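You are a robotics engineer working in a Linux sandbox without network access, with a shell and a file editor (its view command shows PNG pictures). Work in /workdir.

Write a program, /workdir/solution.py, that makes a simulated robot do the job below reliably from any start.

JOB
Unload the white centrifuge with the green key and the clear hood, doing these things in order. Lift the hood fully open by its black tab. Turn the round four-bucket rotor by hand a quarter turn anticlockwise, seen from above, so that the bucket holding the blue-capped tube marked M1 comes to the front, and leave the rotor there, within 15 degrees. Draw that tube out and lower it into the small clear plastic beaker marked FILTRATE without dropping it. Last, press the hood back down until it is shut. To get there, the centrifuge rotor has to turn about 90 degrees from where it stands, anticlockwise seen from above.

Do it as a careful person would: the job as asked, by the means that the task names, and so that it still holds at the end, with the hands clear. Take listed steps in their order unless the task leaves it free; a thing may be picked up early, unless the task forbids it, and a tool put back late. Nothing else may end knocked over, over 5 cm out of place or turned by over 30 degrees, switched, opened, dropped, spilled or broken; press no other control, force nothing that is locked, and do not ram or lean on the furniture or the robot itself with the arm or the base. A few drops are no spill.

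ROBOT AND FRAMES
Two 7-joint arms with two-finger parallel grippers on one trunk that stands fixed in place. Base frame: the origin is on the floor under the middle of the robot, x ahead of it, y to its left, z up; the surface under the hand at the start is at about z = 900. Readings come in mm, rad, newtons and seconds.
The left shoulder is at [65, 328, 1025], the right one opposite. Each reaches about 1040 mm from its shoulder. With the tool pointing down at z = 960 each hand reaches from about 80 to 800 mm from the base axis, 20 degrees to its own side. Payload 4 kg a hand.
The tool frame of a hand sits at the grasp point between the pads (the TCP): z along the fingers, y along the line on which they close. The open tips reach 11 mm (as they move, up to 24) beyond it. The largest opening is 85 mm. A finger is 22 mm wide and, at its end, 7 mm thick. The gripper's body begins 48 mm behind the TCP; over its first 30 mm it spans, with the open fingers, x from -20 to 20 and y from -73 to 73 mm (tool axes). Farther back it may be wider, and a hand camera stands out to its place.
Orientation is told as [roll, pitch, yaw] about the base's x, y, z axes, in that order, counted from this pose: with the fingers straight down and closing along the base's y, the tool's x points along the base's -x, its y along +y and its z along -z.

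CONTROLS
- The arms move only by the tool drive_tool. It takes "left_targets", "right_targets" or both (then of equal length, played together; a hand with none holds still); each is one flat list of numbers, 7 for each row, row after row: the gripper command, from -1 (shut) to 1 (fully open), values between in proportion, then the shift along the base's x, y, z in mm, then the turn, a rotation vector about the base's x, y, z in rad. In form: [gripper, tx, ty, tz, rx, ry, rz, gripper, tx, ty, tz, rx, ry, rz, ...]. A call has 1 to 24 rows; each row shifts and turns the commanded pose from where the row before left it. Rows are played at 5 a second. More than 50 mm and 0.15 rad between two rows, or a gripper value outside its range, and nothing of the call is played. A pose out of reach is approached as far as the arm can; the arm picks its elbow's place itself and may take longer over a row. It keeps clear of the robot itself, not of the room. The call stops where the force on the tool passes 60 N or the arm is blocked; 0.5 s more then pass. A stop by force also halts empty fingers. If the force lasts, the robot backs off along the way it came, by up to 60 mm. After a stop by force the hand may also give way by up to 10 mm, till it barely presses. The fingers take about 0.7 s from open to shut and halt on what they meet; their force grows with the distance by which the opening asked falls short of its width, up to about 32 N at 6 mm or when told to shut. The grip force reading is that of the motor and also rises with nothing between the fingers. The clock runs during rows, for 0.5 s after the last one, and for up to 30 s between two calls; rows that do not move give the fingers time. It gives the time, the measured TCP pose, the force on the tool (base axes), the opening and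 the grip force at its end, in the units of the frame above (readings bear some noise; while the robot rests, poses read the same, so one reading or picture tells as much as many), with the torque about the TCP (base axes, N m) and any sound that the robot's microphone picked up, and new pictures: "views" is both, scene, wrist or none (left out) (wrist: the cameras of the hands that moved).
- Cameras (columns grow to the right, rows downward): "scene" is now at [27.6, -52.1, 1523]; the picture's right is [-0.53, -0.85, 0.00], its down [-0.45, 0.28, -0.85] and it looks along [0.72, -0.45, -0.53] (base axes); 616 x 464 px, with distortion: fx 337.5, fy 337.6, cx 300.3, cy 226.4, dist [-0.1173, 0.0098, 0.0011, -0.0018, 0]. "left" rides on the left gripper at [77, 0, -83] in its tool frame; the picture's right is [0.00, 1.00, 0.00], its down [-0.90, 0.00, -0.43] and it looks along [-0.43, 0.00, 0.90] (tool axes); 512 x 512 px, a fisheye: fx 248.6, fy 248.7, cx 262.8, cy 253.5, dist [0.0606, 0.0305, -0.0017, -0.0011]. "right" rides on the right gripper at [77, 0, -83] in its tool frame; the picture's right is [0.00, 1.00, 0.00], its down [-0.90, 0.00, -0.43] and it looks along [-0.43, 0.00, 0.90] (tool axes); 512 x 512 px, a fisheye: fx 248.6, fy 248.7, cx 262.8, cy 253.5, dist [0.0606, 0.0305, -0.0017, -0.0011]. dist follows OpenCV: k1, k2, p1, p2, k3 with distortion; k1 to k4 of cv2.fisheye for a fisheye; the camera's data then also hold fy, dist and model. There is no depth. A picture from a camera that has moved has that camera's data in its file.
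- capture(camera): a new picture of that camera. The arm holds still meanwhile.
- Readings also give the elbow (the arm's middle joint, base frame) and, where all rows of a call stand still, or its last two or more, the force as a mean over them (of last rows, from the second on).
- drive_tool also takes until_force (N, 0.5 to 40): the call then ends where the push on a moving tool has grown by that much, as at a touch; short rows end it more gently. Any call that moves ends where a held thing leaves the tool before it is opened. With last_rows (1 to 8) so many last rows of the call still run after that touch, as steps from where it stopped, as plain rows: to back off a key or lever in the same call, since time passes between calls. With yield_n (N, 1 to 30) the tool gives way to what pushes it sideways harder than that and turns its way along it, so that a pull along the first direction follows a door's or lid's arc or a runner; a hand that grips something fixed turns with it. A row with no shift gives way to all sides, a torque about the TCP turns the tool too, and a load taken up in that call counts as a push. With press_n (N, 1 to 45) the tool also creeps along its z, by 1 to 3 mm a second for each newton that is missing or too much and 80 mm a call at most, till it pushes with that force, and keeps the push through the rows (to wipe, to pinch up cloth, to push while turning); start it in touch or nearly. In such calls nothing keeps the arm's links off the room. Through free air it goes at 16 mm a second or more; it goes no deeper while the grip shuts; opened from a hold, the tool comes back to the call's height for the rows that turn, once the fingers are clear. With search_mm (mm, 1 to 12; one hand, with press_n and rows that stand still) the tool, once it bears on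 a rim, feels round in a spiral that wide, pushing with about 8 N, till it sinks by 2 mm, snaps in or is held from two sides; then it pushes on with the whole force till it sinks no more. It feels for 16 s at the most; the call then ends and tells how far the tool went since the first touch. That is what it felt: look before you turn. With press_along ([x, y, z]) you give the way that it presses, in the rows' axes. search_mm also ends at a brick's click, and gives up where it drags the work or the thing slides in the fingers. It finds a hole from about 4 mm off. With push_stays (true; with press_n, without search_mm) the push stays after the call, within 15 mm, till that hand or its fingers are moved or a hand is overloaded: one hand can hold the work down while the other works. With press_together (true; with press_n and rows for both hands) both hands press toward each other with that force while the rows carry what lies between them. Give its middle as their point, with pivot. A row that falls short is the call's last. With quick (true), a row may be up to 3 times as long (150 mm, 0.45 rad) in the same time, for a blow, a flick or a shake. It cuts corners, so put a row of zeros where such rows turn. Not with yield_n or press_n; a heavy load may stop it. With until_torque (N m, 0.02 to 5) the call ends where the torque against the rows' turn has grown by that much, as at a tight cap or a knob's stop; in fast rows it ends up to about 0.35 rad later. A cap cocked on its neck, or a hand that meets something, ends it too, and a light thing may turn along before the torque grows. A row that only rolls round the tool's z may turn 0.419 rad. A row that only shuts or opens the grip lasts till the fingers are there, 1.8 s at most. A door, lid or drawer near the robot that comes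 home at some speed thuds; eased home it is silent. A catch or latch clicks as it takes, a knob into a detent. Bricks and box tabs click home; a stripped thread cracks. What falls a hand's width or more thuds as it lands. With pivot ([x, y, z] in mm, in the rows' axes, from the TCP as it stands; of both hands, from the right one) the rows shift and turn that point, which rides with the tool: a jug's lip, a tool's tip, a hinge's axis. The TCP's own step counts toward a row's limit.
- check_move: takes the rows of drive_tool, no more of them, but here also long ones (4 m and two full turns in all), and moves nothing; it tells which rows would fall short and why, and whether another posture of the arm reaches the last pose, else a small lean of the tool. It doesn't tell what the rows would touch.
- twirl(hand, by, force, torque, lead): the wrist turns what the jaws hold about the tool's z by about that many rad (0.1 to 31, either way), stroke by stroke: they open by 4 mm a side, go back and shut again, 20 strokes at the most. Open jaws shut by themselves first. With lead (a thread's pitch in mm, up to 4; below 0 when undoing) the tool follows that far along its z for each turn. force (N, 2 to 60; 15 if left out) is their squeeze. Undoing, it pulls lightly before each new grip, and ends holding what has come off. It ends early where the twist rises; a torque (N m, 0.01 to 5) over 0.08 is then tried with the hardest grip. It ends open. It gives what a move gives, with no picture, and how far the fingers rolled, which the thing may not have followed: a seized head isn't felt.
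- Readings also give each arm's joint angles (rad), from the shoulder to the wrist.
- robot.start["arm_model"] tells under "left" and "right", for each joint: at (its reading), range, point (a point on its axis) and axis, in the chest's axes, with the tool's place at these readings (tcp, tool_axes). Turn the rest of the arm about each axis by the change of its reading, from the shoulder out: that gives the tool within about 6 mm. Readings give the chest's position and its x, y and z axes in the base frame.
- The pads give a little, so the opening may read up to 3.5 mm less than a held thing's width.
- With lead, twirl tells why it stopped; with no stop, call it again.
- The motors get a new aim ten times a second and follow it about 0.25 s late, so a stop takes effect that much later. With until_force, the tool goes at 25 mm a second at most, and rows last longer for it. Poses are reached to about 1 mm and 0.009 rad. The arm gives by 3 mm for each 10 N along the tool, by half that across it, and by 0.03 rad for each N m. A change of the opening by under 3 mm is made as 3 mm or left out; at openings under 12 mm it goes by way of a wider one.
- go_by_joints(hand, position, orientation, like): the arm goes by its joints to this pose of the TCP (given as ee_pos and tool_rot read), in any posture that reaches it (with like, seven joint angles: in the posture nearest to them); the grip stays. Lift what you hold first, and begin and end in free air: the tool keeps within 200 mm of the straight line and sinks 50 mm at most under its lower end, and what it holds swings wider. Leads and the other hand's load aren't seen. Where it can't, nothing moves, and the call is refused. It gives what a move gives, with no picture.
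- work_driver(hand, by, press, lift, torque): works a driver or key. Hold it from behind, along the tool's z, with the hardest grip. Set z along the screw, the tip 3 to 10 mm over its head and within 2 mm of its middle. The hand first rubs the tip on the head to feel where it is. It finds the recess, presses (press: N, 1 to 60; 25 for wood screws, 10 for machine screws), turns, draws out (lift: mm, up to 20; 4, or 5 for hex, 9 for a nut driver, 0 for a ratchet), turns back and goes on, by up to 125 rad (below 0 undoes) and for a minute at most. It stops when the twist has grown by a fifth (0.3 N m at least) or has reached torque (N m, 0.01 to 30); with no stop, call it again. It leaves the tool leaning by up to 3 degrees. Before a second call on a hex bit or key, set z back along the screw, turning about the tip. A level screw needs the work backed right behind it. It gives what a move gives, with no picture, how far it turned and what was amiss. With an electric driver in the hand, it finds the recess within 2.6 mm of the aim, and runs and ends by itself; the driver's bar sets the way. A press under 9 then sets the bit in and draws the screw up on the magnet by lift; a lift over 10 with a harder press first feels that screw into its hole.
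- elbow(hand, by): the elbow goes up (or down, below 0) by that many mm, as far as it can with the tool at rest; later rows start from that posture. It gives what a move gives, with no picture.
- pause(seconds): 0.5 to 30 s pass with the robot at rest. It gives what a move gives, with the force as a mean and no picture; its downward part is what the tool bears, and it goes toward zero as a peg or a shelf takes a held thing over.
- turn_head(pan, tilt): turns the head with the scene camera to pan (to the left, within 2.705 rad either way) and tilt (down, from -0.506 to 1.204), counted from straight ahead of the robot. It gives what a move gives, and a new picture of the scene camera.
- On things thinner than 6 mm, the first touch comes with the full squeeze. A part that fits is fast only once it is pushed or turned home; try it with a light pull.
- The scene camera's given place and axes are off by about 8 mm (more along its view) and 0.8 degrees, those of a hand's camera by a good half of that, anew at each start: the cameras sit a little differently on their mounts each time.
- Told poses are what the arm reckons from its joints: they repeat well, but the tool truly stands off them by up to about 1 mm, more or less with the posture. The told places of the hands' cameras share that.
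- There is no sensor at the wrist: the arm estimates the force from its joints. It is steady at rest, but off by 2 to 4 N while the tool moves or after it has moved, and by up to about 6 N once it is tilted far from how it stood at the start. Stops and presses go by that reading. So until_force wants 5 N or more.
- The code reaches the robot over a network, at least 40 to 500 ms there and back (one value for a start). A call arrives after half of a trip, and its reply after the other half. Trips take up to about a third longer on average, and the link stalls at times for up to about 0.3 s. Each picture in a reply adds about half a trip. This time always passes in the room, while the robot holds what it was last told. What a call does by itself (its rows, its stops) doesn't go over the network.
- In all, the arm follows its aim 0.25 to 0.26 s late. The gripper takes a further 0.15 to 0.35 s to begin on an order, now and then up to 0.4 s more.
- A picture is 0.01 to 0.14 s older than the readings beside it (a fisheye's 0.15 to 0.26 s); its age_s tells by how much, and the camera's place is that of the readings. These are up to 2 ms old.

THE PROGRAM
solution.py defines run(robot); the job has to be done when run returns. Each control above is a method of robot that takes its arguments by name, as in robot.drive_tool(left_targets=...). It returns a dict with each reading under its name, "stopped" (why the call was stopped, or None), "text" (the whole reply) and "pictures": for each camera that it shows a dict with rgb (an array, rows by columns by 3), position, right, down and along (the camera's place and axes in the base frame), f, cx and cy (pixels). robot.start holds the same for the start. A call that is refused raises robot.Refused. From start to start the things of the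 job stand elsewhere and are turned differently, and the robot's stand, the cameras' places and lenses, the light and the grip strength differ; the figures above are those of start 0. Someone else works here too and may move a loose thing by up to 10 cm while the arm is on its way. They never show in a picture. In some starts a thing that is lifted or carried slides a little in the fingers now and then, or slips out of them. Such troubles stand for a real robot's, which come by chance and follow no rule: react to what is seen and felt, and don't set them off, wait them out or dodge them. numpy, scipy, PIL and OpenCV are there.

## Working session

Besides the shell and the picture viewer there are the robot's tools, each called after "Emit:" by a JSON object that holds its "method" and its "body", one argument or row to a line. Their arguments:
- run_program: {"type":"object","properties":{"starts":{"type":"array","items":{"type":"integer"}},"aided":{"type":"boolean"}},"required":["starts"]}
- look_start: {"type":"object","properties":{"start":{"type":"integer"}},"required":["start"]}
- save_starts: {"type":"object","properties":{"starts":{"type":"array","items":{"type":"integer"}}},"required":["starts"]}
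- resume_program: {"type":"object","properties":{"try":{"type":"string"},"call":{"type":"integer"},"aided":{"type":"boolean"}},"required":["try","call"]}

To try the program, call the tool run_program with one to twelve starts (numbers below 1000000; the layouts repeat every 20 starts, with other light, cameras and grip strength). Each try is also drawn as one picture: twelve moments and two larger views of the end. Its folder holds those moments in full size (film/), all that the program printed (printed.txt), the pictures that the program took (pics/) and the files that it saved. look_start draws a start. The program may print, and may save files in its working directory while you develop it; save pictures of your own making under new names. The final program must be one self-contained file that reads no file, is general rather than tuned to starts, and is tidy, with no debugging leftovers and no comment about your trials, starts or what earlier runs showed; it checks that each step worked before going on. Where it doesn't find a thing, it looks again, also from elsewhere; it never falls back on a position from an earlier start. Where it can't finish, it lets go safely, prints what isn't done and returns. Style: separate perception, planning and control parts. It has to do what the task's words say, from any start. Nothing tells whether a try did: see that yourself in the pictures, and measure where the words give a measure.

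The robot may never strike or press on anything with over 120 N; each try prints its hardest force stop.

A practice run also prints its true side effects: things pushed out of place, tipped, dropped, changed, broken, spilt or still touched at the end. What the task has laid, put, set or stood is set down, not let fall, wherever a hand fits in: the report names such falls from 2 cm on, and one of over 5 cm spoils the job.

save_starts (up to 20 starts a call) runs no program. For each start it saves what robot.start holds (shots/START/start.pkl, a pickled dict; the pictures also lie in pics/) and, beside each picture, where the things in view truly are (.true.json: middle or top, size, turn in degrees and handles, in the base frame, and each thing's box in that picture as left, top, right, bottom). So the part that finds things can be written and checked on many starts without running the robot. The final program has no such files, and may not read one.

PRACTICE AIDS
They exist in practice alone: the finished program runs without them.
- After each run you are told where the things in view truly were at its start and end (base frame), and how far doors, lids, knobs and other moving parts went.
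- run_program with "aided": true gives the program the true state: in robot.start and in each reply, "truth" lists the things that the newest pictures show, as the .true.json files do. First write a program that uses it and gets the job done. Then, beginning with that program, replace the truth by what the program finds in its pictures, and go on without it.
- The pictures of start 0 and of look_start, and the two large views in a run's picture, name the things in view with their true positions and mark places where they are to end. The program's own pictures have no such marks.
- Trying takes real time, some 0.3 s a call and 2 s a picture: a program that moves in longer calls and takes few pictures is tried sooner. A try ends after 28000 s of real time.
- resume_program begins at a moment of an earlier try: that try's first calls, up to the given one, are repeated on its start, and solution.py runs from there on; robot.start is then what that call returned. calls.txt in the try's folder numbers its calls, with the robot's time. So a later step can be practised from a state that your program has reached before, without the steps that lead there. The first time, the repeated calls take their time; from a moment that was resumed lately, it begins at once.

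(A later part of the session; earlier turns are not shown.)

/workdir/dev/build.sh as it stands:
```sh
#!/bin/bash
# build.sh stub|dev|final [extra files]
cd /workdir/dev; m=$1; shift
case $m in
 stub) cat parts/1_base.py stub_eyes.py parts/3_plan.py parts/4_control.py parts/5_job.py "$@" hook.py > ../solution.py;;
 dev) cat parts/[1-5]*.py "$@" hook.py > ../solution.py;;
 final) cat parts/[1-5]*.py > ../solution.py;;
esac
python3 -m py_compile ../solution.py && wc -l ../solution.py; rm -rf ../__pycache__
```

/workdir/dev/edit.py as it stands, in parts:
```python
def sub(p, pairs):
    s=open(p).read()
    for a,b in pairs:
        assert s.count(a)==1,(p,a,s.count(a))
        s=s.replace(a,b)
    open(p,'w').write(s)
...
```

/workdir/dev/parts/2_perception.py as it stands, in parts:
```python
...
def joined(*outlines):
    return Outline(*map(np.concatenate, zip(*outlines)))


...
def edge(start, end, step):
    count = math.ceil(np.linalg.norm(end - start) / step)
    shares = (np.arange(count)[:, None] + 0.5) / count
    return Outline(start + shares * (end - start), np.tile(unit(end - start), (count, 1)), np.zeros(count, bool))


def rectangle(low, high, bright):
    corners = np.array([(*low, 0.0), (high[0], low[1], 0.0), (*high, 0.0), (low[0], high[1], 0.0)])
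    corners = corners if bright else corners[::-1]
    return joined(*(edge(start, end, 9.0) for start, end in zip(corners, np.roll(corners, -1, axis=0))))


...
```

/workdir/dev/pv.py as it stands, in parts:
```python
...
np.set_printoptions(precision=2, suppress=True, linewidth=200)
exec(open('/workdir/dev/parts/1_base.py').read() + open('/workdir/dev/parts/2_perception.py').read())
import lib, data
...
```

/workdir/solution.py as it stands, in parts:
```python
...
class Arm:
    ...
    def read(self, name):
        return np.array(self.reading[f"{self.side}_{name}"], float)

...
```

```bash
cd /workdir/dev; cat parts/3_plan.py parts/4_control.py
```

```text
# =====================================================================================
# Planning
# =====================================================================================

Pinch = namedtuple("Pinch", "from_wall depth offset")
LOW_PINCH = Pinch(15.5, 8.0, 0.0)  # lets the fingers swivel past the hood's front wall
HIGH_PINCH = Pinch(18.5, 11.5, 3.0)  # lets the hand lie flat over the raised front wall
REGRIP_ANGLE = 55.0
HAND_BULGES = (([77.0, 0.0, -88.0], 28.0), ([60.0, 0.0, -165.0], 50.0),
               ([0.0, 50.0, -50.0], 18.0), ([0.0, -50.0, -50.0], 18.0),
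               ([0.0, 24.0, 10.0], 8.0), ([0.0, -24.0, 10.0], 8.0))
JOINT_ENDS = np.array([3.05, 2.2, 3.05, 2.53, 3.05, 2.04, 3.05])
STANDING_BOX = np.array([[-28.0, -28.0, 0.0], [28.0, 28.0, 80.0]])  # round a beaker or a racked tube
APPARATUS_ROW = np.array([[BODY_FRONT, -900.0, 0.0], [300.0, 900.0, BODY_HEIGHT]])
AZIMUTHS, CARRY_TILTS = np.arange(-100.0, 101.0, 5.0), np.arange(22.0, 55.0, 4.0)
CAP_DEPTH = 14.5  # how far the pads reach down over the tube's cap
CARRY_HEIGHT = 165.0  # of the tube's foot over the bench
WORK_AREA = 400.0  # so far in front of the rotor a carried tube is taken to be over the bench
TURNING_HEIGHT = 230.0  # at which a fallen tube is turned upright


def excess(value, limit, scale):
    return (np.maximum(value - limit, 0.0) / scale) ** 2


def hand_axes(azimuth, tilt):
    """Fingers leaning from straight down toward the azimuth, closing level, camera on top."""
    return turn("z", azimuth) @ turn("y", -np.asarray(tilt)) @ FINGERS_DOWN @ turn("z", 180.0)


def pose_with(hand_point, place, axes):
    """The hand's pose that brings one of its points to the place."""
    return Pose(np.asarray(place, float) - rotate(axes, hand_point), axes)


def corner_pose(place, azimuth, tilt):
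    """The hand's pose that brings the lowest corners of the pads to either side of the place."""
    return pose_with([-FINGER_HALF_WIDTH, 0.0, FINGERTIP], place, hand_axes(azimuth, tilt))


def tube_pose(foot, azimuth, tilt):
    """The hand's pose that holds the upright tube by its cap, with its foot at the place."""
    return pose_with([-5.0, 0.0, FINGERTIP], foot + UP * (TUBE_LENGTH - CAP_DEPTH), hand_axes(azimuth, tilt))


def carry_view(beaker, azimuth, tilt):
    """A pose short of the beaker, from which the camera sees it past the carried tube."""
    return tube_pose(beaker + rotate(turn("z", azimuth), [-95.0, 0.0, 125.0]), azimuth, tilt)


def crowding(pose, frame, box):
    """Grows as the hand's camera, knuckles or fingers come near a box; infinite at a touch."""
    cost = 0.0
    for middle, radius in HAND_BULGES:
        inside = frame.local(pose.point(middle))
        gap = np.linalg.norm(inside - np.clip(inside, *box), axis=-1) - radius
        cost = cost + np.where(gap > 3.0, excess(-gap, -30.0, 10.0), np.inf)
    return cost


def easiest(cost, what):
    if not np.isfinite(cost).any():
        raise OutOfReach(f"{what} is out of reach")
    return int(np.argmin(cost))


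class ArmModel:
    """The arm with its elbow straight up, solved in closed form."""

    def __init__(self, start, side):
        model = start["arm_model"][side]
        points, axes = np.array(model["point"]), np.array(model["axis"])
        self.shoulder = np.array(start["chest position"]) + [*points[0, :2], points[1, 2]]
        self.upper = np.linalg.norm(points[3] - points[1])
        self.lower = np.linalg.norm(points[5] - points[3])
        self.hand = np.linalg.norm(model["tcp"] - points[5])
        self.full_reach = self.upper + self.lower - 4.0
        self.pan_sense = np.sign(axes[0, 2])
        self.roll_sense = np.sign(axes[6] @ model["tool_axes"][2])

    def wrist(self, pose):
        return pose.point([0.0, 0.0, -self.hand]) - self.shoulder

    def stretch(self, pose):
        return np.linalg.norm(self.wrist(pose), axis=-1)

    def joints(self, pose):
        wrist, span = self.wrist(pose), self.stretch(pose)
        pan = bearing(wrist)
        bend = np.arccos(np.clip((span ** 2 - self.upper ** 2 - self.lower ** 2)
                                 / (2 * self.upper * self.lower), -1.0, 1.0))
        lean = np.arccos(wrist[..., 2] / span) - np.arctan2(
            self.lower * np.sin(bend), self.upper + self.lower * np.cos(bend))
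        rest = turn("y", -np.degrees(lean + bend)) @ turn("z", -pan) @ pose.axes * [-1, -1, 1]
        return np.stack([self.pan_sense * np.radians(pan), lean, 0.0 * lean, bend,
                         self.roll_sense * np.arctan2(rest[..., 1, 2], rest[..., 0, 2]),
                         np.arccos(np.clip(rest[..., 2, 2], -1.0, 1.0)),
                         self.roll_sense * np.arctan2(rest[..., 2, 1], -rest[..., 2, 0])], -1)

    def strain(self, pose):
        """Grows as the arm nears a joint's end or a singular posture; infinite out of reach."""
        span, joints = self.stretch(pose), np.abs(self.joints(pose))
        aside = np.linalg.norm(self.wrist(pose)[..., :2], axis=-1)
        cost = (excess(span, self.full_reach - 70.0, 35.0) + excess(-span, -330.0, 25.0)
                + excess(-aside, -200.0, 50.0) + excess(joints[..., 4], 1.2, 0.5)
                + excess(-joints[..., 5], -0.6, 0.25) + excess(joints[..., 5], 1.6, 0.15)
                + excess(joints[..., 6], 1.9, 0.3))
        return np.where(span < self.full_reach, cost, np.inf)


def lookout_pose(arm_model, azimuth):
    """A high pose near the shoulder, with the camera looking out over the bench."""
    eye = arm_model.shoulder + rotate(turn("z", azimuth), [420.0, 0.0, 380.0])
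    return pose_with(CAMERA_ON_HAND, eye, hand_axes(azimuth, 55.0))


def stand_aside(arm_model, pose):
    """A hand's pose, raised and swung outward round its shoulder."""
    swing = turn("z", 50.0 * np.sign(arm_model.shoulder[1]))
    return Pose(arm_model.shoulder + rotate(swing, pose.place - arm_model.shoulder) + UP * 80.0,
                swing @ pose.axes)


class Planner:
    """Chooses the hand's poses at the centrifuge and at the beaker for one arm."""

    def __init__(self, arm_model, centrifuge):
        self.arm = arm_model
        self.centrifuge = centrifuge
        self.hood_angle = 0.0

    def effort(self, pose):
        """The cost of a pose for the arm's joints and for its nearness to the hood."""
        return self.arm.strain(pose) + crowding(pose, hood_frame(self.centrifuge, self.hood_angle), HOOD_BOX)

    def camera_pose(self, eye, azimuths, tilts, what):
        """The easiest of these ways to hold the camera at a place in the centrifuge's frame."""
        azimuth, tilt = grid(azimuths, tilts)
        poses = self.centrifuge.carry(pose_with(CAMERA_ON_HAND, eye, hand_axes(azimuth, tilt)))
        cost = (self.effort(poses) + ((tilt - np.mean(tilts)) / 20.0) ** 2
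                + ((azimuth - np.mean(azimuths)) / 15.0) ** 2)
        return poses.pick(easiest(cost, what))

    def survey_pose(self, azimuth, height):
        """A view of the panel and the rotor from one side of the front."""
        eye = rotate(turn("z", azimuth), [-150.0, 0.0, height]) + [-85.0, 0.0, 0.0]
        return self.camera_pose(eye, azimuth + np.arange(-10, 11, 5), np.arange(26, 51, 4),
                                "the view of the centrifuge")

    def front_view(self):
        return self.survey_pose(0.0, 380.0)

    def side_views(self):
        return [self.survey_pose(azimuth, 360.0) for azimuth in (35.0, -35.0)]

    def hood_view(self):
        return self.camera_pose([-110.0, 0.0, 450.0], np.arange(-10, 11, 5), np.arange(45, 76, 5),
                                "the view of the hood")

    def bench_view(self, place):
        """A view down on a place on the bench."""
        eye = self.centrifuge.local(place) * [1.0, 1.0, 0.0] + [-40.0, 0.0, 370.0]
        return self.camera_pose(eye, np.arange(-90, 91, 15), np.arange(15, 51, 5),
                                "the view of the bench")

    def is_bare_bench(self, place):
        """Whether a place is clear of the centrifuge's body."""
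        back, left, _ = self.centrifuge.local(place)
        return back < BODY_FRONT - 15.0 or abs(left) > BODY_SIDE + 15.0

    def bench_sweep(self):
        """Places around the centrifuge's front to look for things on the bench."""
        places = [(-320.0, 0.0), (-300.0, -280.0), (-300.0, 280.0), (-300.0, -520.0), (-300.0, 520.0)]
        return [self.centrifuge.point([*place, 0.0]) for place in places]

    def tab_pose(self, angle, pinch):
        """The hand pinching the tab by its edges.

        The tab swivels between the pads, so the hand need not turn along with the hood.
        With the arm stretched, the hand flattens and swings round toward the shoulder.
        """
        usual = np.interp(angle, [0.0, HOOD_TRAVEL], [48.0, 24.0])
        most_swing = np.interp(angle, [REGRIP_ANGLE, 75.0], [0.0, 12.0])
        pitch, swing = grid(np.linspace(max(angle - 85.0, -15.0), usual, 120),
                            np.linspace(-most_swing, most_swing, 25))
        axes = turn("x", swing) @ hand_axes(0.0, 90.0 - pitch + angle)
        place = [TAB_BOX[1, 0] - pinch.from_wall, 0.0, TAB_BOX[:, 2].mean()]
        poses = hood_frame(self.centrifuge, angle).carry(
            pose_with([-pinch.offset, 0.0, FINGERTIP - pinch.depth], place, axes))
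        span = self.arm.stretch(poses)
        cost = (((pitch - usual) / 20.0) ** 2 + (swing / 6.0) ** 2
                + excess(span, self.arm.full_reach - 60.0, 20.0))
        return poses.pick(easiest(np.where(span < self.arm.full_reach, cost, np.inf), "the tab"))

    def tab_reach(self):
        """The widest angle of the hood at which the hand can hold the tab."""
        for angle in np.arange(HOOD_TRAVEL + 2.0, REGRIP_ANGLE, -0.5):
            with suppress(OutOfReach):
                self.tab_pose(angle, HIGH_PINCH)
                return angle
        raise OutOfReach("the raised tab is out of reach")

    def tab_angle(self, pose, pinch):
        """The hood's angle while the hand pinches the tab in that pose."""
        held = self.centrifuge.local(pose.point([-pinch.offset, 0.0, FINGERTIP - pinch.depth]))
        shut = np.array([TAB_BOX[1, 0] - pinch.from_wall, 0.0, TAB_BOX[:, 2].mean()])
        return float(bearing((shut - HINGE)[[0, 2]]) - bearing((held - HINGE)[[0, 2]]))

    def hood_stroke(self, hood_point, hand_point, tilts, angles):
        """Gives, for any angle of the hood, the pose with the hand's point on the hood's point."""
        def pose(angle, tilt):
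            place = hood_frame(self.centrifuge, angle).point(hood_point)
            return pose_with(hand_point, place, hand_axes(self.centrifuge.heading, tilt))

        cost = sum(self.arm.strain(pose(angle, tilts)) for angle in angles)
        best = tilts[easiest(cost + ((tilts - tilts.mean()) / 20.0) ** 2, "the hood")]
        return lambda angle: pose(angle, best)

    def final_push(self):
        """Shut fingertips behind the raised tab, or behind the wall's edge if that is too far."""
        tilts, angles = np.arange(85.0, 101.0, 5.0), (self.hood_angle, HOOD_TRAVEL + 3.0)
        tab = [TAB_BOX[:, 0].mean(), 0.0, TAB_BOX[0, 2]]
        edge = [HOOD_BOX[0, 0] + 1.5, 0.0, HOOD_BOX[0, 2]]
        try:
            return self.hood_stroke(tab, [0.0, 0.0, FINGERTIP], tilts, angles)
        except OutOfReach:
            return self.hood_stroke(edge, [0.0, 0.0, FINGERTIP], tilts - 5.0, angles)

    def wall_pinch(self):
        """Fingertips on both faces of the raised side wall that is nearer to the shoulder."""
        side = np.sign(self.centrifuge.local(self.arm.shoulder)[1]) or 1.0
        wall = [HOOD_BOX[0, 0] + 40.0, side * (HOOD_BOX[1, 1] - 1.5), HOOD_BOX[0, 2] + 10.0]
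        return self.hood_stroke(wall, [0.0, 0.0, FINGERTIP - 10.0], np.arange(80.0, 101.0, 5.0),
                                (self.hood_angle, REGRIP_ANGLE))

    def top_press(self):
        """Shut fingertips on the hood's top, just behind the tab."""
        top = [HOOD_BOX[0, 0] + 15.0, 0.0, HOOD_BOX[1, 2]]
        return self.hood_stroke(top, [-FINGER_HALF_WIDTH, 0.0, FINGERTIP],
                                np.arange(25.0, 51.0, 5.0), (0.0, 20.0))

    def rotor_stroke(self, start, end):
        """Poses that hold the bucket by its rim and turn with it from one bearing to the other."""
        middle, tilt = grid(np.arange(-40.0, 41.0, 5.0), np.arange(30.0, 59.0, 4.0))
        angles = np.linspace(start, end, 16)
        poses = [self.centrifuge.carry(corner_pose(bucket_point(angle, BUCKET_TOP - 13.0),
                                                   middle + angle - (start + end) / 2, tilt))
                 for angle in angles]
        cost = np.max([self.effort(pose) for pose in poses], 0)
        best = easiest(cost + (middle / 40.0) ** 2 + ((tilt - 42.0) / 20.0) ** 2, "the rotor")
        return [pose.pick(best) for pose in poses]

    def beaker_cost(self, beaker, azimuth, tilt):
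        """The cost of a way to the beaker; one that carries the tube toward the bench's edge costs more."""
        heading = self.centrifuge.heading + azimuth
        poses = [tube_pose(beaker + UP * height, heading, tilt) for height in (0.0, CARRY_HEIGHT)]
        poses.append(carry_view(beaker, heading, tilt))
        forward = -self.centrifuge.local(poses[-1].place)[..., 0]
        overhang = excess(forward, max(-self.centrifuge.local(beaker)[0], WORK_AREA), 40.0)
        return np.max([self.effort(pose) for pose in poses], 0) + (azimuth / 70.0) ** 2 + overhang

    def beaker_azimuth(self, beaker, tilt):
        """The way that the fingers lean when they bring the tube to the beaker."""
        return self.centrifuge.heading + AZIMUTHS[easiest(self.beaker_cost(beaker, AZIMUTHS, tilt), "the beaker")]

    def cap_grasp(self, angle, beaker):
        """The grasp on the tube in its bucket, with a tilt that also suits the beaker."""
        azimuth, tilt = grid(np.arange(-50.0, 51.0, 5.0), CARRY_TILTS)
        poses = self.centrifuge.carry(tube_pose(bucket_point(angle, TUBE_SEAT), azimuth, tilt))
        cost = np.max([self.effort(poses.shifted(UP * height)) for height in (0.0, 35.0, 70.0)], 0)
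        cost += self.beaker_cost(beaker, AZIMUTHS[::2, None], tilt).min(axis=0)
        best = easiest(cost + (azimuth / 40.0) ** 2 + ((tilt - 26.0) / 20.0) ** 2, "the tube")
        return poses.pick(best), tilt[best]

    def bench_grasp(self, tube, azimuths, tilts, standing):
        """The easiest of these holds on a tube on the bench, clear of the things that stand there."""
        azimuth, tilt = grid(azimuths, tilts)
        poses = tube.carry(tube_pose(np.zeros(3), azimuth, tilt))
        obstacles = [(upright_frame(place, 0.0), STANDING_BOX) for place in standing
                     if np.linalg.norm(place - tube.place) > 10.0] + [(self.centrifuge, APPARATUS_ROW)]
        cost = ((tilt - tilt.min()) / 20.0) ** 2 + (2.0 * (azimuth - azimuth.mean()) / np.ptp(azimuth)) ** 2
        for pose in (poses, poses.backed(80.0), poses.shifted(UP * TURNING_HEIGHT)):
            cost += self.effort(pose) + sum(crowding(pose, *obstacle) for obstacle in obstacles)
            cost[np.any(np.abs(self.arm.joints(pose)) > JOINT_ENDS, axis=-1)] = np.inf
        best = easiest(cost, "the fallen tube")
        return poses.pick(best), tilt[best]

    def lying_grasp(self, tube, standing):
        return self.bench_grasp(tube.shifted(-2.5 * UP), [-6.0, 0.0, 6.0], np.arange(62.0, 87.0, 4.0), standing)

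    def standing_grasp(self, foot, tilts, standing):
        return self.bench_grasp(upright_frame(foot, self.centrifuge.heading), AZIMUTHS, tilts, standing)

# =====================================================================================
# Control
# =====================================================================================

Pace = namedtuple("Pace", "step swing")  # mm and rad for each row
BRISK, STEADY = Pace(30.0, 0.10), Pace(12.0, 0.06)
GENTLE, CAREFUL, CREEP = Pace(4.0, 0.04), Pace(2.5, 0.04), Pace(1.4, 0.04)
MOST_ROWS = 24


def pose_step(start, end):
    """The shift and the rotation vector from one pose to another."""
    return end.place - start.place, Rotation.from_matrix(end.axes @ start.axes.T).as_rotvec()


def sample_path(poses, pace):
    """One pose for each row along the path, with an eased start and end."""
    steps = [pose_step(start, end) for start, end in zip(poses, poses[1:])]
    lengths = [max(np.linalg.norm(shift) / pace.step, np.linalg.norm(swing) / pace.swing, 1e-6)
               for shift, swing in steps]
    marks = np.concatenate([[0.0], np.cumsum(lengths)])
    rows = np.arange(math.ceil(marks[-1]) + 2)
    speeds = np.minimum(np.minimum(rows + 1, rows[::-1] + 1) / 3.0, 1.0)
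    samples = []
    for mark in np.cumsum(speeds) / speeds.sum() * marks[-1]:
        leg = min(np.searchsorted(marks, mark) - 1, len(steps) - 1)
        share, (shift, swing) = (mark - marks[leg]) / lengths[leg], steps[leg]
        samples.append(Pose(poses[leg].place + share * shift,
                            Rotation.from_rotvec(share * swing).as_matrix() @ poses[leg].axes))
    return samples


class Arm:
    """Drives one arm and keeps track of the pose that it was last told."""

    def __init__(self, robot, side):
        self.robot, self.side = robot, side
        self.model = ArmModel(robot.start, side)
        self.reading = robot.start
        self.home = self.aim = self.pose
        self.opening = self.gap

    def read(self, name):
        return np.array(self.reading[f"{self.side}_{name}"], float)

    @property
    def pose(self):
        axes = Rotation.from_euler("xyz", self.read("tool_rot")).as_matrix() @ FINGERS_DOWN
        return Pose(self.read("ee_pos"), axes)

    @property
    def gap(self):
        return float(self.read("finger_gap"))

    @property
    def force(self):
        return self.read("wrist_force")

    def play(self, steps, **options):
        grip = float(np.clip(2.0 * self.opening / FULL_OPENING - 1.0, -1.0, 1.0))
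        rows = [float(value) for shift, swing in steps for value in (grip, *shift, *swing)]
        self.reading = self.robot.drive_tool(**{f"{self.side}_targets": rows}, **options)
        return not self.reading["stopped"]

    def follow(self, poses, pace, guard=None):
        """Moves through the poses. False if a touch of guard newtons, or more, stopped it."""
        samples = sample_path([self.aim, *poses], pace)
        samples.append(samples[-1])
        options = {} if guard is None else {"until_force": float(guard)}
        for calls_left in range(math.ceil(len(samples) / MOST_ROWS), 0, -1):
            count = math.ceil(len(samples) / calls_left)
            batch, samples = samples[:count], samples[count:]
            steps = [pose_step(start, end) for start, end in zip([self.aim, *batch], batch)]
            if not self.play(steps, **options):
                self.aim = self.pose
                return False
            self.aim = batch[-1]
        return True

    def is_at(self, pose):
        shift, swing = pose_step(self.pose, pose)
        return np.linalg.norm(shift) < 2.5 and np.linalg.norm(swing) < 0.04

    def travel(self, *poses, pace=BRISK):
        """Moves through free air and makes sure that the hand gets there."""
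        if not self.follow(poses, pace):
            raise Setback(f"the arm was stopped on its way ({self.reading['stopped']})")
        if not self.is_at(poses[-1]):
            self.settle()
        if not self.is_at(poses[-1]):
            self.aim = self.pose
            self.follow(poses[-1:], STEADY, guard=15.0)
        if not self.is_at(poses[-1]):
            self.aim = self.pose
            raise Setback("the arm falls short of a pose")

    def rise_to(self, height):
        self.follow([self.aim.shifted(UP * max(height - self.aim.place[2], 0.0))], BRISK)

    def repose(self, pose, posture=None):
        """Goes to the pose by the joints, by default to an elbow-up posture. False if refused."""
        posture = self.model.joints(pose) if posture is None else posture
        try:
            self.reading = self.robot.go_by_joints(
                hand=self.side, position=pose.place.tolist(), like=posture.tolist(),
                orientation=Rotation.from_matrix(pose.axes @ FINGERS_DOWN).as_euler("xyz").tolist())
        except self.robot.Refused:
            return False
        self.settle()
        self.aim = self.pose
        return self.is_at(pose)

    def unwind(self):
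        """Takes out what the elbow and the wrist have drifted; the hand must be in free air."""
        drift = np.abs(self.read("joint angles") - self.model.joints(self.aim))
        if drift[2] > 0.6 or drift.max() > 1.2:
            self.repose(self.aim)

    def settle(self):
        self.reading = self.robot.pause(seconds=0.5)

    def set_opening(self, opening):
        self.opening = opening
        self.play([(np.zeros(3), np.zeros(3))])
        return self.gap

    def grasp(self, width):
        self.set_opening(0.0)
        return self.holds(width)

    def holds(self, width):
        return self.opening == 0.0 and abs(self.gap - width) < 4.0

    def release(self):
        """Opens the fingers a little and draws the hand up and back."""
        self.set_opening(min(self.gap + 18.0, FULL_OPENING))
        self.follow([self.aim.backed(20.0, 15.0), self.aim.backed(90.0, 35.0)], STEADY)
```

```bash
cd /workdir/dev; cat parts/5_job.py
```

```text
# =====================================================================================
# The job
# =====================================================================================

ATTEMPTS = 5
CRUISE_HEIGHT = BENCH_HEIGHT + 310.0
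TAB_WIDTH = TAB_BOX[1, 1] - TAB_BOX[0, 1]
FREE_SWING = 77.0  # up to this angle the hood moves easily
STOP_FORCE = 41.0  # the hardest push at the end of the hood's travel
STAYS_OPEN = 64.0  # let go, the hood may settle back to this angle
PRESS_FROM = 9.0
ROTOR_STROKE = 52.0


def arc(pose_at, start, end):
    angles = np.linspace(start, end, math.ceil(abs(end - start) / 2.0) + 2)
    return [pose_at(angle) for angle in angles[1:]]


class Job:
    """The steps of the job. Each checks its work and raises Setback if that has failed."""

    def __init__(self, robot):
        self.arms = {side: Arm(robot, side) for side in ("left", "right")}
        self.eyes = Eyes(robot, self.arms)
        self.arm = self.plan = self.beaker = self.bucket = self.tilt = self.lost_at = None
        self.way_back = []  # poses that lead to where a held tube can be set down

    @property
    def centrifuge(self):
        return self.plan.centrifuge

    def attempt(self, step):
        """Does a step. After a setback it lets go, looks how things stand and begins the step anew."""
        for number in range(ATTEMPTS):
            try:
                if number > 0:
                    self.take_stock()
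                return step()
            except Setback as setback:
                print(f"Setback: {setback}.")
        raise Unfinished("too many setbacks")

    def take_stock(self):
        self.let_go()
        if self.arm.side in self.eyes.mounts:
            self.look_at_centrifuge()
            self.measure_hood()

    def let_go(self):
        """Sets a held tube down and draws the opened hand away."""
        if self.way_back and self.arm.holds(CAP_WIDTH):
            self.arm.rise_to(self.way_back[0].place[2])
            self.arm.follow(self.way_back[:-1], STEADY)
            self.arm.follow(self.way_back[-1:], CAREFUL, guard=6.0)
        if self.way_back:
            self.lost_at = np.append(self.arm.pose.point([0.0, 0.0, FINGERTIP])[:2], self.centrifuge.place[2])
            self.way_back = []
        if self.arm is not None:
            self.arm.release()

    # ---- looking ----

    def look_from(self, pose):
        self.arm.travel(pose)
        return self.eyes.look(self.arm.side)

    def make_room(self, place):
        """Takes the idle hand aside if it hangs near a place where the other is to go."""
        for arm in self.arms.values():
            aside = stand_aside(arm.model, arm.home)
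            is_near = np.linalg.norm((arm.aim.place - place)[:2]) < 450.0
            if arm is not self.arm and is_near and not arm.is_at(aside):
                arm.follow([aside], BRISK)

    def look_down_on(self, place, side):
        """A view of a place on the bench from its left (1) or its right (-1)."""
        pose = self.plan.bench_view(place + 50.0 * side * self.centrifuge.axes[:, 1])
        self.make_room(pose.place)
        return self.look_from(pose)

    def return_to_front(self):
        self.arm.travel(self.plan.front_view())
        self.arm.unwind()

    def views_of_centrifuge(self):
        """Yields views from the front and then the sides; each brings the frame up to date."""
        self.arm.opening = FULL_OPENING
        self.return_to_front()
        for pose in (self.plan.front_view(), *self.plan.side_views()):
            view = self.look_from(pose)
            frame = track_centrifuge(view, self.centrifuge)
            if frame is not None:
                self.plan.centrifuge = frame
                yield view

    def look_at_centrifuge(self):
        require(any(self.views_of_centrifuge()), "the centrifuge is lost from sight")

    def scout(self):
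        """Looks round with one hand's camera after the other until the centrifuge is seen."""
        for arm in self.arms.values():
            home, posture = arm.aim, arm.read("joint angles")
            outward = np.sign(arm.model.shoulder[1])
            arm.rise_to(CRUISE_HEIGHT)
            for azimuth in (20.0 * outward, 65.0 * outward, -25.0 * outward):
                arm.repose(lookout_pose(arm.model, azimuth))
                rough = spot_centrifuge([self.eyes.look(arm.side), self.eyes.look("scene")])
                if rough is not None:
                    break
            if rough is None or arm is not self.nearest_arm(rough.place):
                arm.repose(home.shifted(UP * 50.0), posture)
            if rough is not None:
                return rough
        raise Unfinished("the centrifuge is nowhere to be seen")

    def nearest_arm(self, place):
        return min(self.arms.values(), key=lambda arm: np.linalg.norm(arm.model.shoulder - place))

    def take_posture(self):
        """Turns the camera on top and the elbow up, high over the front of the bench."""
        self.arm.rise_to(CRUISE_HEIGHT)
        view = self.plan.survey_pose(0.0, 450.0)
        halfway = lookout_pose(self.arm.model, bearing(view.place - self.arm.model.shoulder))
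        require(self.arm.repose(view) or self.arm.repose(halfway), "the arm finds no way to its posture")

    def find_centrifuge(self):
        rough = (self.plan is None and spot_centrifuge(self.eyes.first_views())) or self.scout()
        self.arm = self.nearest_arm(rough.place)
        self.plan = Planner(self.arm.model, rough)
        self.take_posture()
        first = self.look_from(self.plan.survey_pose(0.0, 400.0))
        self.plan.centrifuge = spot_centrifuge([first]) or rough
        frame = survey_centrifuge([first, *map(self.look_from, self.plan.side_views())], self.centrifuge)
        require(frame, "the centrifuge cannot be measured")
        self.plan.centrifuge = frame
        self.eyes.mounts[self.arm.side] = first.mount

    def beaker_guesses(self):
        """Yields places to look for the beaker: where it was, rings seen from afar, the whole bench."""
        if self.beaker is not None:
            yield self.beaker
        self.return_to_front()
        middle = self.centrifuge.point([-300.0, 0.0, 0.0])
        views = [self.eyes.look("scene"), self.eyes.look(self.arm.side), *self.eyes.first_views()]
        rings = sorted((ring for view in views for ring in beaker_candidates(view, middle, 600.0)),
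                       key=lambda ring: -ring[0])
        yield from [place for score, place in rings if score > 0.55 and self.plan.is_bare_bench(place)][:3]
        yield from self.plan.bench_sweep()

    def find_beaker(self):
        """Measures the beaker's place from two sides, and gives the last view of it."""
        for guess in self.beaker_guesses():
            with suppress(OutOfReach):
                first = self.look_down_on(guess, 1.0)
                place = spot_beaker(first, guess, 220.0)
                if place is not None:
                    side = np.sign((place - first.told.place) @ self.centrifuge.axes[:, 1])
                    second = self.look_down_on(place, side)
                    place, support = beaker_fit([first, second], place)
                    if support > 0.7:
                        self.beaker = place
                        return second
        raise Setback("the beaker is nowhere to be seen")

    def find_fallen_tube(self):
        """The frame of the lost tube on the bench, and the places of the things that stand near it."""
        require(self.lost_at is not None, "the tube is not to be seen in the rotor")
        for guess in (self.lost_at, *self.plan.bench_sweep()):
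            with suppress(OutOfReach):
                tube = spot_loose_tube([self.look_down_on(guess, side) for side in (1.0, -1.0)], self.lost_at)
                if tube is not None:
                    views = [self.look_down_on(tube.point(UP * TUBE_LENGTH), side) for side in (-1.0, 1.0)]
                    tube = spot_loose_tube(views, self.lost_at)
                if tube is not None:
                    return tube, [self.beaker, *standing_tubes(views, self.lost_at[2])]
        raise Unfinished("the tube is lost")

    # ---- the hood ----

    def measure_hood(self):
        """The hood's angle: from one view if it is plainly raised, or else from four."""
        self.arm.opening = FULL_OPENING
        views = [self.look_from(self.plan.hood_view())]
        angle, lead = hood_fit(views, self.centrifuge)
        if angle < STAYS_OPEN or lead < 0.12:
            views += self.views_of_centrifuge()
            angle, lead = hood_fit(views, self.centrifuge)
            self.return_to_front()
        require(lead > 0.04, "the hood is not to be made out")
        self.plan.hood_angle = angle
        return angle

    def pinch_tab(self, angle, pinch):
        pose = self.plan.tab_pose(angle, pinch)
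        self.arm.opening = TAB_WIDTH + 18.0
        self.arm.travel(pose.backed(70.0, 25.0), pose.backed(28.0, 4.0))
        self.arm.follow([pose.backed(12.0), pose], GENTLE, guard=10.0)
        require(self.arm.grasp(TAB_WIDTH), "the fingers missed the tab")

    def repinch_tab(self, pinch, next_pinch):
        angle = self.plan.tab_angle(self.arm.pose, pinch)
        self.arm.set_opening(TAB_WIDTH + 10.0)
        self.arm.follow([self.plan.tab_pose(angle, next_pinch)], GENTLE, guard=10.0)
        require(self.arm.grasp(TAB_WIDTH), "the fingers missed the tab")

    def swing_tab(self, end, pinch):
        start = min(self.plan.tab_angle(self.arm.aim, pinch), self.plan.tab_reach())
        swung = self.arm.follow(arc(lambda angle: self.plan.tab_pose(angle, pinch), start, end), STEADY)
        require(swung and self.arm.holds(TAB_WIDTH), "the hood did not follow the hand")

    def lift_by_tab(self):
        last = min(FREE_SWING, self.plan.tab_reach() - 3.5)
        if self.plan.hood_angle < REGRIP_ANGLE:
            self.pinch_tab(self.plan.hood_angle, LOW_PINCH)
            self.swing_tab(REGRIP_ANGLE, LOW_PINCH)
            self.repinch_tab(LOW_PINCH, HIGH_PINCH)
        else:
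            self.pinch_tab(min(self.plan.hood_angle, last), HIGH_PINCH)
        self.swing_tab(last, HIGH_PINCH)
        self.arm.release()

    def push_to_stop(self):
        """Pushes the hood through its stiff last degrees until its stop is felt."""
        pose_at = self.plan.final_push()
        start = pose_at(self.plan.hood_angle)
        self.arm.opening = 0.0
        self.arm.travel(start.backed(70.0), start.backed(20.0))
        unloaded = self.arm.force
        self.arm.follow([start, *arc(pose_at, self.plan.hood_angle, FREE_SWING + 2.0)], GENTLE, guard=25.0)
        for angle in np.arange(FREE_SWING + 4.0, HOOD_TRAVEL + 2.0, 1.25):
            moved = self.arm.follow([pose_at(angle)], GENTLE, guard=20.0)
            resistance = (unloaded - self.arm.force) @ self.centrifuge.axes[:, 0]
            if resistance > STOP_FORCE or not moved:
                break
        self.arm.follow(arc(pose_at, angle, STAYS_OPEN), GENTLE)
        self.arm.travel(self.arm.aim.backed(70.0))
        require(resistance > STOP_FORCE / 2.0 and angle > HOOD_TRAVEL - 2.5, "the hood is not at its stop")

    def open_hood(self):
        self.look_at_centrifuge()
        if self.plan.hood_angle < STAYS_OPEN:
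            self.lift_by_tab()
            require(self.measure_hood() > STAYS_OPEN, "the hood did not stay up")
        self.push_to_stop()
        require(self.measure_hood() > STAYS_OPEN, "the hood did not stay up")

    def pull_into_reach(self):
        """Draws the open hood forward by its side wall until the tab can be reached."""
        pose_at = self.plan.wall_pinch()
        start = pose_at(self.plan.hood_angle)
        self.arm.opening = 30.0
        self.arm.travel(start.backed(130.0), start.backed(35.0))
        self.arm.follow([start], GENTLE, guard=10.0)
        self.arm.set_opening(0.0)
        self.arm.follow(arc(pose_at, self.plan.hood_angle, REGRIP_ANGLE + 5.0), STEADY)
        self.arm.set_opening(30.0)
        self.arm.travel(self.arm.aim.backed(110.0))
        require(self.measure_hood() < self.plan.tab_reach(), "the tab did not come into reach")

    def lower_by_tab(self):
        if self.plan.hood_angle > REGRIP_ANGLE:
            self.pinch_tab(self.plan.hood_angle, HIGH_PINCH)
            self.swing_tab(REGRIP_ANGLE, HIGH_PINCH)
            self.repinch_tab(HIGH_PINCH, LOW_PINCH)
        else:
            self.pinch_tab(self.plan.hood_angle, LOW_PINCH)
        self.swing_tab(PRESS_FROM, LOW_PINCH)
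        self.arm.release()

    def press_shut(self):
        """Presses on the hood's top, which has to come to rest at the height of the shut hood."""
        pose_at = self.plan.top_press()
        above = pose_at(PRESS_FROM + 8.0)
        self.arm.opening = 0.0
        self.arm.travel(above.backed(50.0), above)
        touched = not self.arm.follow(arc(pose_at, PRESS_FROM + 8.0, -8.0), CREEP, guard=15.0)
        height = (self.arm.pose.place - pose_at(0.0).place) @ UP
        self.arm.travel(self.arm.aim.backed(40.0))
        require(touched and abs(height) < 4.0, "the hood did not come down on its seat")

    def shut_hood(self):
        if self.measure_hood() > self.plan.tab_reach() - 2.0:
            self.pull_into_reach()
        if self.plan.hood_angle > PRESS_FROM + 4.0:
            self.lower_by_tab()
        self.press_shut()
        require(self.measure_hood() < 1.5, "the hood did not stay shut")

    # ---- the rotor ----

    def measure_rotor(self):
        """Finds the bearing of the tube's bucket. True if the tube is in it."""
        view = seen = None
        for view in self.views_of_centrifuge():
            seen = tube_bearing(view, self.centrifuge)
            if seen is not None:
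                break
        guess = self.bucket if seen is None else seen
        require(view and guess is not None, "the tube's bucket is not to be seen")
        self.bucket = FRONT + wrap(rotor_bearing(view, self.centrifuge, guess) - FRONT)
        return seen is not None

    def turn_bucket(self, end):
        path = self.plan.rotor_stroke(self.bucket, end)
        self.arm.opening = BUCKET_WIDTH + 12.0
        self.arm.travel(path[0].backed(90.0), path[0].backed(25.0))
        if self.arm.follow(path[:1], GENTLE, guard=10.0):
            self.arm.set_opening(BUCKET_WIDTH - 4.0)
            self.arm.follow(path[1:], Pace(4.0, 0.06), guard=25.0)
            self.bucket = end
        self.arm.set_opening(BUCKET_WIDTH + 12.0)
        self.arm.travel(self.arm.aim.backed(90.0), pace=STEADY)

    def turn_rotor(self, tolerance=4.0):
        for _ in range(ATTEMPTS):
            self.measure_rotor()
            to_go = FRONT - self.bucket
            if abs(to_go) < tolerance:
                return
            self.turn_bucket(self.bucket + to_go / math.ceil(abs(to_go) / ROTOR_STROKE))
        raise Setback("the bucket did not come to the front")

    # ---- the tube ----

    def take_cap(self, grasp, height):
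        """Closes in on the tube's cap, grips it and lifts it by that height."""
        self.arm.opening = CAP_WIDTH + 18.0
        self.arm.travel(grasp.backed(80.0), grasp.backed(28.0))
        arrived = self.arm.follow([grasp], GENTLE, guard=10.0)
        require(arrived and self.arm.grasp(CAP_WIDTH), "the fingers missed the tube")
        self.arm.travel(grasp.shifted(UP * height), pace=Pace(7.0, 0.04))
        require(self.arm.holds(CAP_WIDTH), "the tube slipped out")

    def draw_tube(self):
        grasp, self.tilt = self.plan.cap_grasp(self.bucket, self.beaker)
        lifted = grasp.shifted(UP * (CARRY_HEIGHT - TUBE_SEAT))
        clear = lifted.shifted(-100.0 * self.centrifuge.axes[:, 0])
        self.way_back = [lifted, grasp]
        self.take_cap(grasp, CARRY_HEIGHT - TUBE_SEAT)
        self.way_back = [clear, lifted, grasp]
        self.arm.travel(clear, pace=STEADY)

    def go_above(self, pose):
        """Goes by the joints to a pose high above this one, which is then the way back."""
        above = pose.shifted(UP * TURNING_HEIGHT)
        self.make_room(pose.place)
        require(self.arm.repose(above), "the arm finds no way to the fallen tube")
        self.way_back = [above, pose.shifted(UP * 20.0), pose]

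    def stand_tube_up(self, tube, standing):
        grasp, tilt = self.plan.lying_grasp(tube, standing)
        place = tube.point([CAP_WIDTH / 2.0, 0.0, TUBE_LENGTH / 2.0])
        upright, _ = self.plan.standing_grasp(place, tilt, standing)
        self.go_above(grasp)
        self.take_cap(grasp, TURNING_HEIGHT)
        self.go_above(upright.shifted(-6.0 * UP))
        self.let_go()

    def pick_up_tube(self):
        """Takes the lost tube off the bench; a lying one is stood up first."""
        for _ in range(ATTEMPTS):
            tube, standing = self.find_fallen_tube()
            if tube.axes[2, 2] > 0.5:
                grasp, self.tilt = self.plan.standing_grasp(tube.place, CARRY_TILTS, standing)
                self.go_above(grasp)
                self.take_cap(grasp, CARRY_HEIGHT)
                return
            self.stand_tube_up(tube, standing)
        raise Unfinished("the fallen tube does not stand")

    def face_beaker(self):
        """Brings the held tube short of the beaker, wherever that stands now. Gives the hand's azimuth."""
        for _ in range(ATTEMPTS):
            self.make_room(self.beaker)
            azimuth = self.plan.beaker_azimuth(self.beaker, self.tilt)
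            view = self.look_from(carry_view(self.beaker, azimuth, self.tilt))
            require(self.arm.holds(CAP_WIDTH), "the tube slipped out")
            expected, place = self.beaker, spot_beaker(view, self.beaker, 140.0)
            if place is None:
                self.find_beaker()
            else:
                self.beaker = place
                if np.linalg.norm(place - expected) < 25.0:
                    return azimuth
        raise Setback("the beaker does not stay in its place")

    def beaker_is_below(self, least_support):
        place, support = beaker_fit([self.eyes.look(self.arm.side)], self.beaker)
        return support > least_support and np.linalg.norm(place - self.beaker) < 7.0

    def lower_tube(self):
        """Stands the held tube on the beaker's floor. After a touch on the rim it aims a little aside."""
        offsets = deque([0.0, 9.0, -9.0])
        for _ in range(ATTEMPTS):
            azimuth = self.face_beaker()
            seat = tube_pose(self.beaker + rotate(turn("z", azimuth), [offsets[0], 0.0, 0.0]), azimuth, self.tilt)
            above = seat.shifted(UP * (BEAKER_HEIGHT + 50.0))
            self.arm.travel(above, above.shifted(-25.0 * UP))
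            if self.beaker_is_below(0.3):
                if not self.arm.follow([seat.shifted(25.0 * UP)], GENTLE, guard=7.0):
                    offsets.rotate()
                elif self.beaker_is_below(0.55):
                    if not self.arm.follow([seat.shifted(-4.0 * UP)], CAREFUL, guard=6.0):
                        return azimuth
            self.arm.travel(above, pace=STEADY)
        raise Setback("the tube does not go into the beaker")

    def move_tube(self):
        if cap_in_beaker(self.find_beaker(), self.beaker):
            return
        if self.measure_rotor():
            self.draw_tube()
        else:
            self.pick_up_tube()
        azimuth = self.lower_tube()
        self.way_back = []
        self.arm.set_opening(CAP_WIDTH + 5.0)
        self.arm.travel(self.arm.aim.shifted(UP * 30.0), pace=GENTLE)
        self.arm.opening = FULL_OPENING
        view = self.look_from(carry_view(self.beaker, azimuth, self.tilt))
        require(cap_in_beaker(view, self.beaker), "the tube is not seen in the beaker")


def run(robot):
    job = Job(robot)
    steps = [("find the centrifuge", job.find_centrifuge),
             ("open the hood", job.open_hood),
             ("turn the rotor", job.turn_rotor),
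             ("move the tube to the beaker", job.move_tube),
             ("check the rotor", lambda: job.turn_rotor(tolerance=8.0)),
             ("shut the hood", job.shut_hood)]
    for index, (_, step) in enumerate(steps):
        try:
            job.attempt(step)
        except (Unfinished, robot.Refused) as trouble:
            with suppress(robot.Refused):
                job.let_go()
            print(f"Stopped: {trouble}. Not done: {', '.join(name for name, _ in steps[index:])}.")
            return
    print("Done.")
```

```bash
cd /workdir/dev; sed -i 's/self.beaker_is_below(0.3)/self.beaker_is_below(0.15)/' parts/5_job.py; ./build.sh final
cat > lint.py <<'E'
import ast,re,sys,collections
src=open('/workdir/solution.py').read()
t=ast.parse(src)
words=collections.Counter(re.findall(r'[A-Za-z_][A-Za-z_0-9]*',src))
defs=set()
for n in ast.walk(t):
    if isinstance(n,(ast.FunctionDef,ast.ClassDef)): defs.add(n.name)
    if isinstance(n,ast.Name) and isinstance(n.ctx,ast.Store): defs.add(n.id)
    if isinstance(n,ast.Attribute) and isinstance(n.ctx,ast.Store): defs.add(n.attr)
    if isinstance(n,ast.alias): defs.add(n.asname or n.name)
    if isinstance(n,ast.arg): defs.add(n.arg)
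print('once:',[d for d in defs if words[d]<2])
# unused locals/args
for f in ast.walk(t):
    if isinstance(f,ast.FunctionDef):
        st={n.id for n in ast.walk(f) if isinstance(n,ast.Name) and isinstance(n.ctx,ast.Store)}|{a.arg for a in f.args.args}
        ld={n.id for n in ast.walk(f) if isinstance(n,ast.Name) and isinstance(n.ctx,ast.Load)}
        u=st-ld-{'_','self'}
        if u: print(f.name,u)
L=[(i+1,len(l)) for i,l in enumerate(src.splitlines()) if len(l)>110]
print('long',L, max(len(l) for l in src.splitlines()))
print([l for l in src.splitlines() if re.search(r'open\(|print\(|truth|start \d|trial|debug',l)])
E
python3 lint.py; python3 t13.py 2>&1 | tail -25
```

```text
1395 ../solution.py
once: ['run']
long [(170, 113), (786, 114), (811, 112), (1351, 114)] 114
['                print(f"Setback: {setback}.")', '            print(f"Stopped: {trouble}. Not done: {\', \'.join(name for name, _ in steps[index:])}.")', '    print("Done.")']
0 right ['old az', np.float64(-10.0), np.float64(0.0), 477, 'new cost', np.float64(1.4), 'sh', array([-599.6, -321. ])] reach 90.0 cap 10/22 beaker [-379.  -142.8] az 80.0 carry [-396.2 -240.5] lying 103 168 sweep 4
1 left ['old az', np.float64(-45.0), np.float64(0.5), 432, 'new cost', np.float64(0.7), 'sh', array([-649.1,  311.1])] reach 90.0 cap 0/30 beaker [-359.2 -319.6] az -60.0 carry [-410.4 -230.9] lying 120 192 sweep 4
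2 left ['old az', np.float64(0.0), np.float64(0.0), 352, 'new cost', np.float64(0.0), 'sh', array([-649.1,   11.2])] reach 90.0 cap 0/26 beaker [-251.  -306.2] az 0.0 carry [-351.8 -306.2] lying 113 168 sweep 5
3 left ['old az', np.float64(0.0), np.float64(0.0), 388, 'new cost', np.float64(0.0), 'sh', array([-599.6,   60.7])] reach 90.0 cap 0/26 beaker [-287.1 -357.8] az 0.0 carry [-387.9 -357.8] lying 111 192 sweep 5
4 right ['old az', np.float64(30.0), np.float64(0.2), 352, 'new cost', np.float64(0.2), 'sh', array([-599.7, -321.1])] reach 90.0 cap 0/26 beaker [-264.5 -343.7] az 30.0 carry [-351.8 -394.1] lying 126 192 sweep 4
5 right ['old az', np.float64(0.0), np.float64(0.0), 372, 'new cost', np.float64(0.0), 'sh', array([-599.8, -321.2])] reach 90.0 cap 0/26 beaker [-271.5  -66.5] az 0.0 carry [-372.3  -66.5] lying 88 156 sweep 4
6 right ['old az', np.float64(-40.0), np.float64(0.3), 410, 'new cost', np.float64(0.3), 'sh', array([-599.6, -320.9])] reach 90.0 cap 10/22 beaker [-334.5 -263.8] az -40.0 carry [-410.4 -200. ] lying 107 156 sweep 4
7 left ['old az', np.float64(-5.0), np.float64(0.0), 399, 'new cost', np.float64(0.0), 'sh', array([-815.1,   99.9])] reach 90.0 cap 0/42 beaker [-292. -375.] az -5.0 carry [-398.6 -365.7] lying 126 192 sweep 5
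8 left ['old az', np.float64(20.0), np.float64(0.1), 472, 'new cost', np.float64(0.9), 'sh', array([-814.9,   99.8])] reach 90.0 cap -5/38 beaker [-373.   12.] az -65.0 carry [-417.6  107.6] lying 83 168 sweep 5
9 right ['old az', np.float64(-15.0), np.float64(0.0), 397, 'new cost', np.float64(0.0), 'sh', array([-599.5, -321. ])] reach 90.0 cap 0/26 beaker [-299.8 -195.2] az -15.0 carry [-397.2 -169.1] lying 97 168 sweep 4
10 right ['old az', np.float64(-55.0), np.float64(1.2), 436, 'new cost', np.float64(1.3), 'sh', array([-599.6, -321. ])] reach 90.0 cap 10/22 beaker [-379.  -304.1] az 65.0 carry [-420.9 -393.9] lying 123 168 sweep 4
11 right ['old az', np.float64(0.0), np.float64(0.0), 395, 'new cost', np.float64(0.0), 'sh', array([-598.8, -371.4])] reach 90.0 cap -0/30 beaker [-292.7   21.2] az 0.0 carry [-395.2   21.2] lying 97 144 sweep 4
12 left ['old az', np.float64(0.0), np.float64(0.0), 496, 'new cost', np.float64(1.3), 'sh', array([-815.1,  200.1])] reach 88.0 cap -10/42 beaker [-389. -300.] az -80.0 carry [-407.6 -194.6] lying 97 180 sweep 5
13 right ['old az', np.float64(-15.0), np.float64(0.1), 380, 'new cost', np.float64(0.1), 'sh', array([-599.6, -321.2])] reach 90.0 cap 0/26 beaker [-282.1 -211.4] az -15.0 carry [-379.5 -185.3] lying 107 168 sweep 4
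14 left ['old az', np.float64(5.0), np.float64(0.1), 512, 'new cost', np.float64(1.6), 'sh', array([-864.9,  200.2])] reach 78.0 cap -5/50 beaker [-403. -177.] az -85.0 carry [-412.6  -67.6] lying 68 180 sweep 4
15 right ['old az', np.float64(0.0), np.float64(0.0), 388, 'new cost', np.float64(0.0), 'sh', array([-599.5, -321. ])] reach 90.0 cap 0/26 beaker [-287.1  -38.2] az 0.0 carry [-387.9  -38.2] lying 89 156 sweep 4
16 right ['old az', np.float64(-15.0), np.float64(0.0), 463, 'new cost', np.float64(1.3), 'sh', array([-599.6, -321.2])] reach 90.0 cap 10/22 beaker [-367.7 -168.3] az 75.0 carry [-393.4 -264.1] lying 102 168 sweep 4
17 left ['old az', np.float64(0.0), np.float64(0.0), 497, 'new cost', np.float64(1.3), 'sh', array([-649.3,  311.1])] reach 90.0 cap 0/30 beaker [-394.6  -80.6] az -80.0 carry [-412.4   20.3] lying 85 168 sweep 4
18 left ['old az', np.float64(0.0), np.float64(0.0), 463, 'new cost', np.float64(0.7), 'sh', array([-599.6,   60.9])] reach 90.0 cap -0/22 beaker [-363.5 -387.5] az -60.0 carry [-413.  -301.6] lying 112 192 sweep 5
19 left ['old az', np.float64(15.0), np.float64(0.0), 360, 'new cost', np.float64(0.0), 'sh', array([-865.1,  249.9])] reach 75.5 cap -10/50 beaker [-254.   10.] az 15.0 carry [-360.   -18.4] lying 64 168 sweep 4
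```

```bash
cd /workdir/dev; python3 - <<'E'
from edit import sub
sub('parts/2_perception.py',[("""    return joined(*(edge(start, end, 9.0) for start, end in zip(corners, np.roll(corners, -1, axis=0))))""","""    return joined(*(edge(start, end, 9.0) for start, end in zip(corners, np.roll(corners, -1, axis=0))))""")])
E
./build.sh final; sed -n '170p;786p;811p;1351p' ../solution.py; cat edit.py
```

```text
1395 ../solution.py
    return Outline(start + shares * (end - start), np.tile(unit(end - start), (count, 1)), np.zeros(count, bool))
        return self.centrifuge.heading + AZIMUTHS[easiest(self.beaker_cost(beaker, AZIMUTHS, tilt), "the beaker")]
        return self.bench_grasp(tube.shifted(-2.5 * UP), [-6.0, 0.0, 6.0], np.arange(62.0, 87.0, 4.0), standing)
            seat = tube_pose(self.beaker + rotate(turn("z", azimuth), [offsets[0], 0.0, 0.0]), azimuth, self.tilt)
def sub(p, pairs):
    s=open(p).read()
    for a,b in pairs:
        assert s.count(a)==1,(p,a,s.count(a))
        s=s.replace(a,b)
    open(p,'w').write(s)
def between(p, a, b, new):
    s=open(p).read(); i=s.index(a); j=s.index(b,i); open(p,'w').write(s[:i]+new+s[j:])
```

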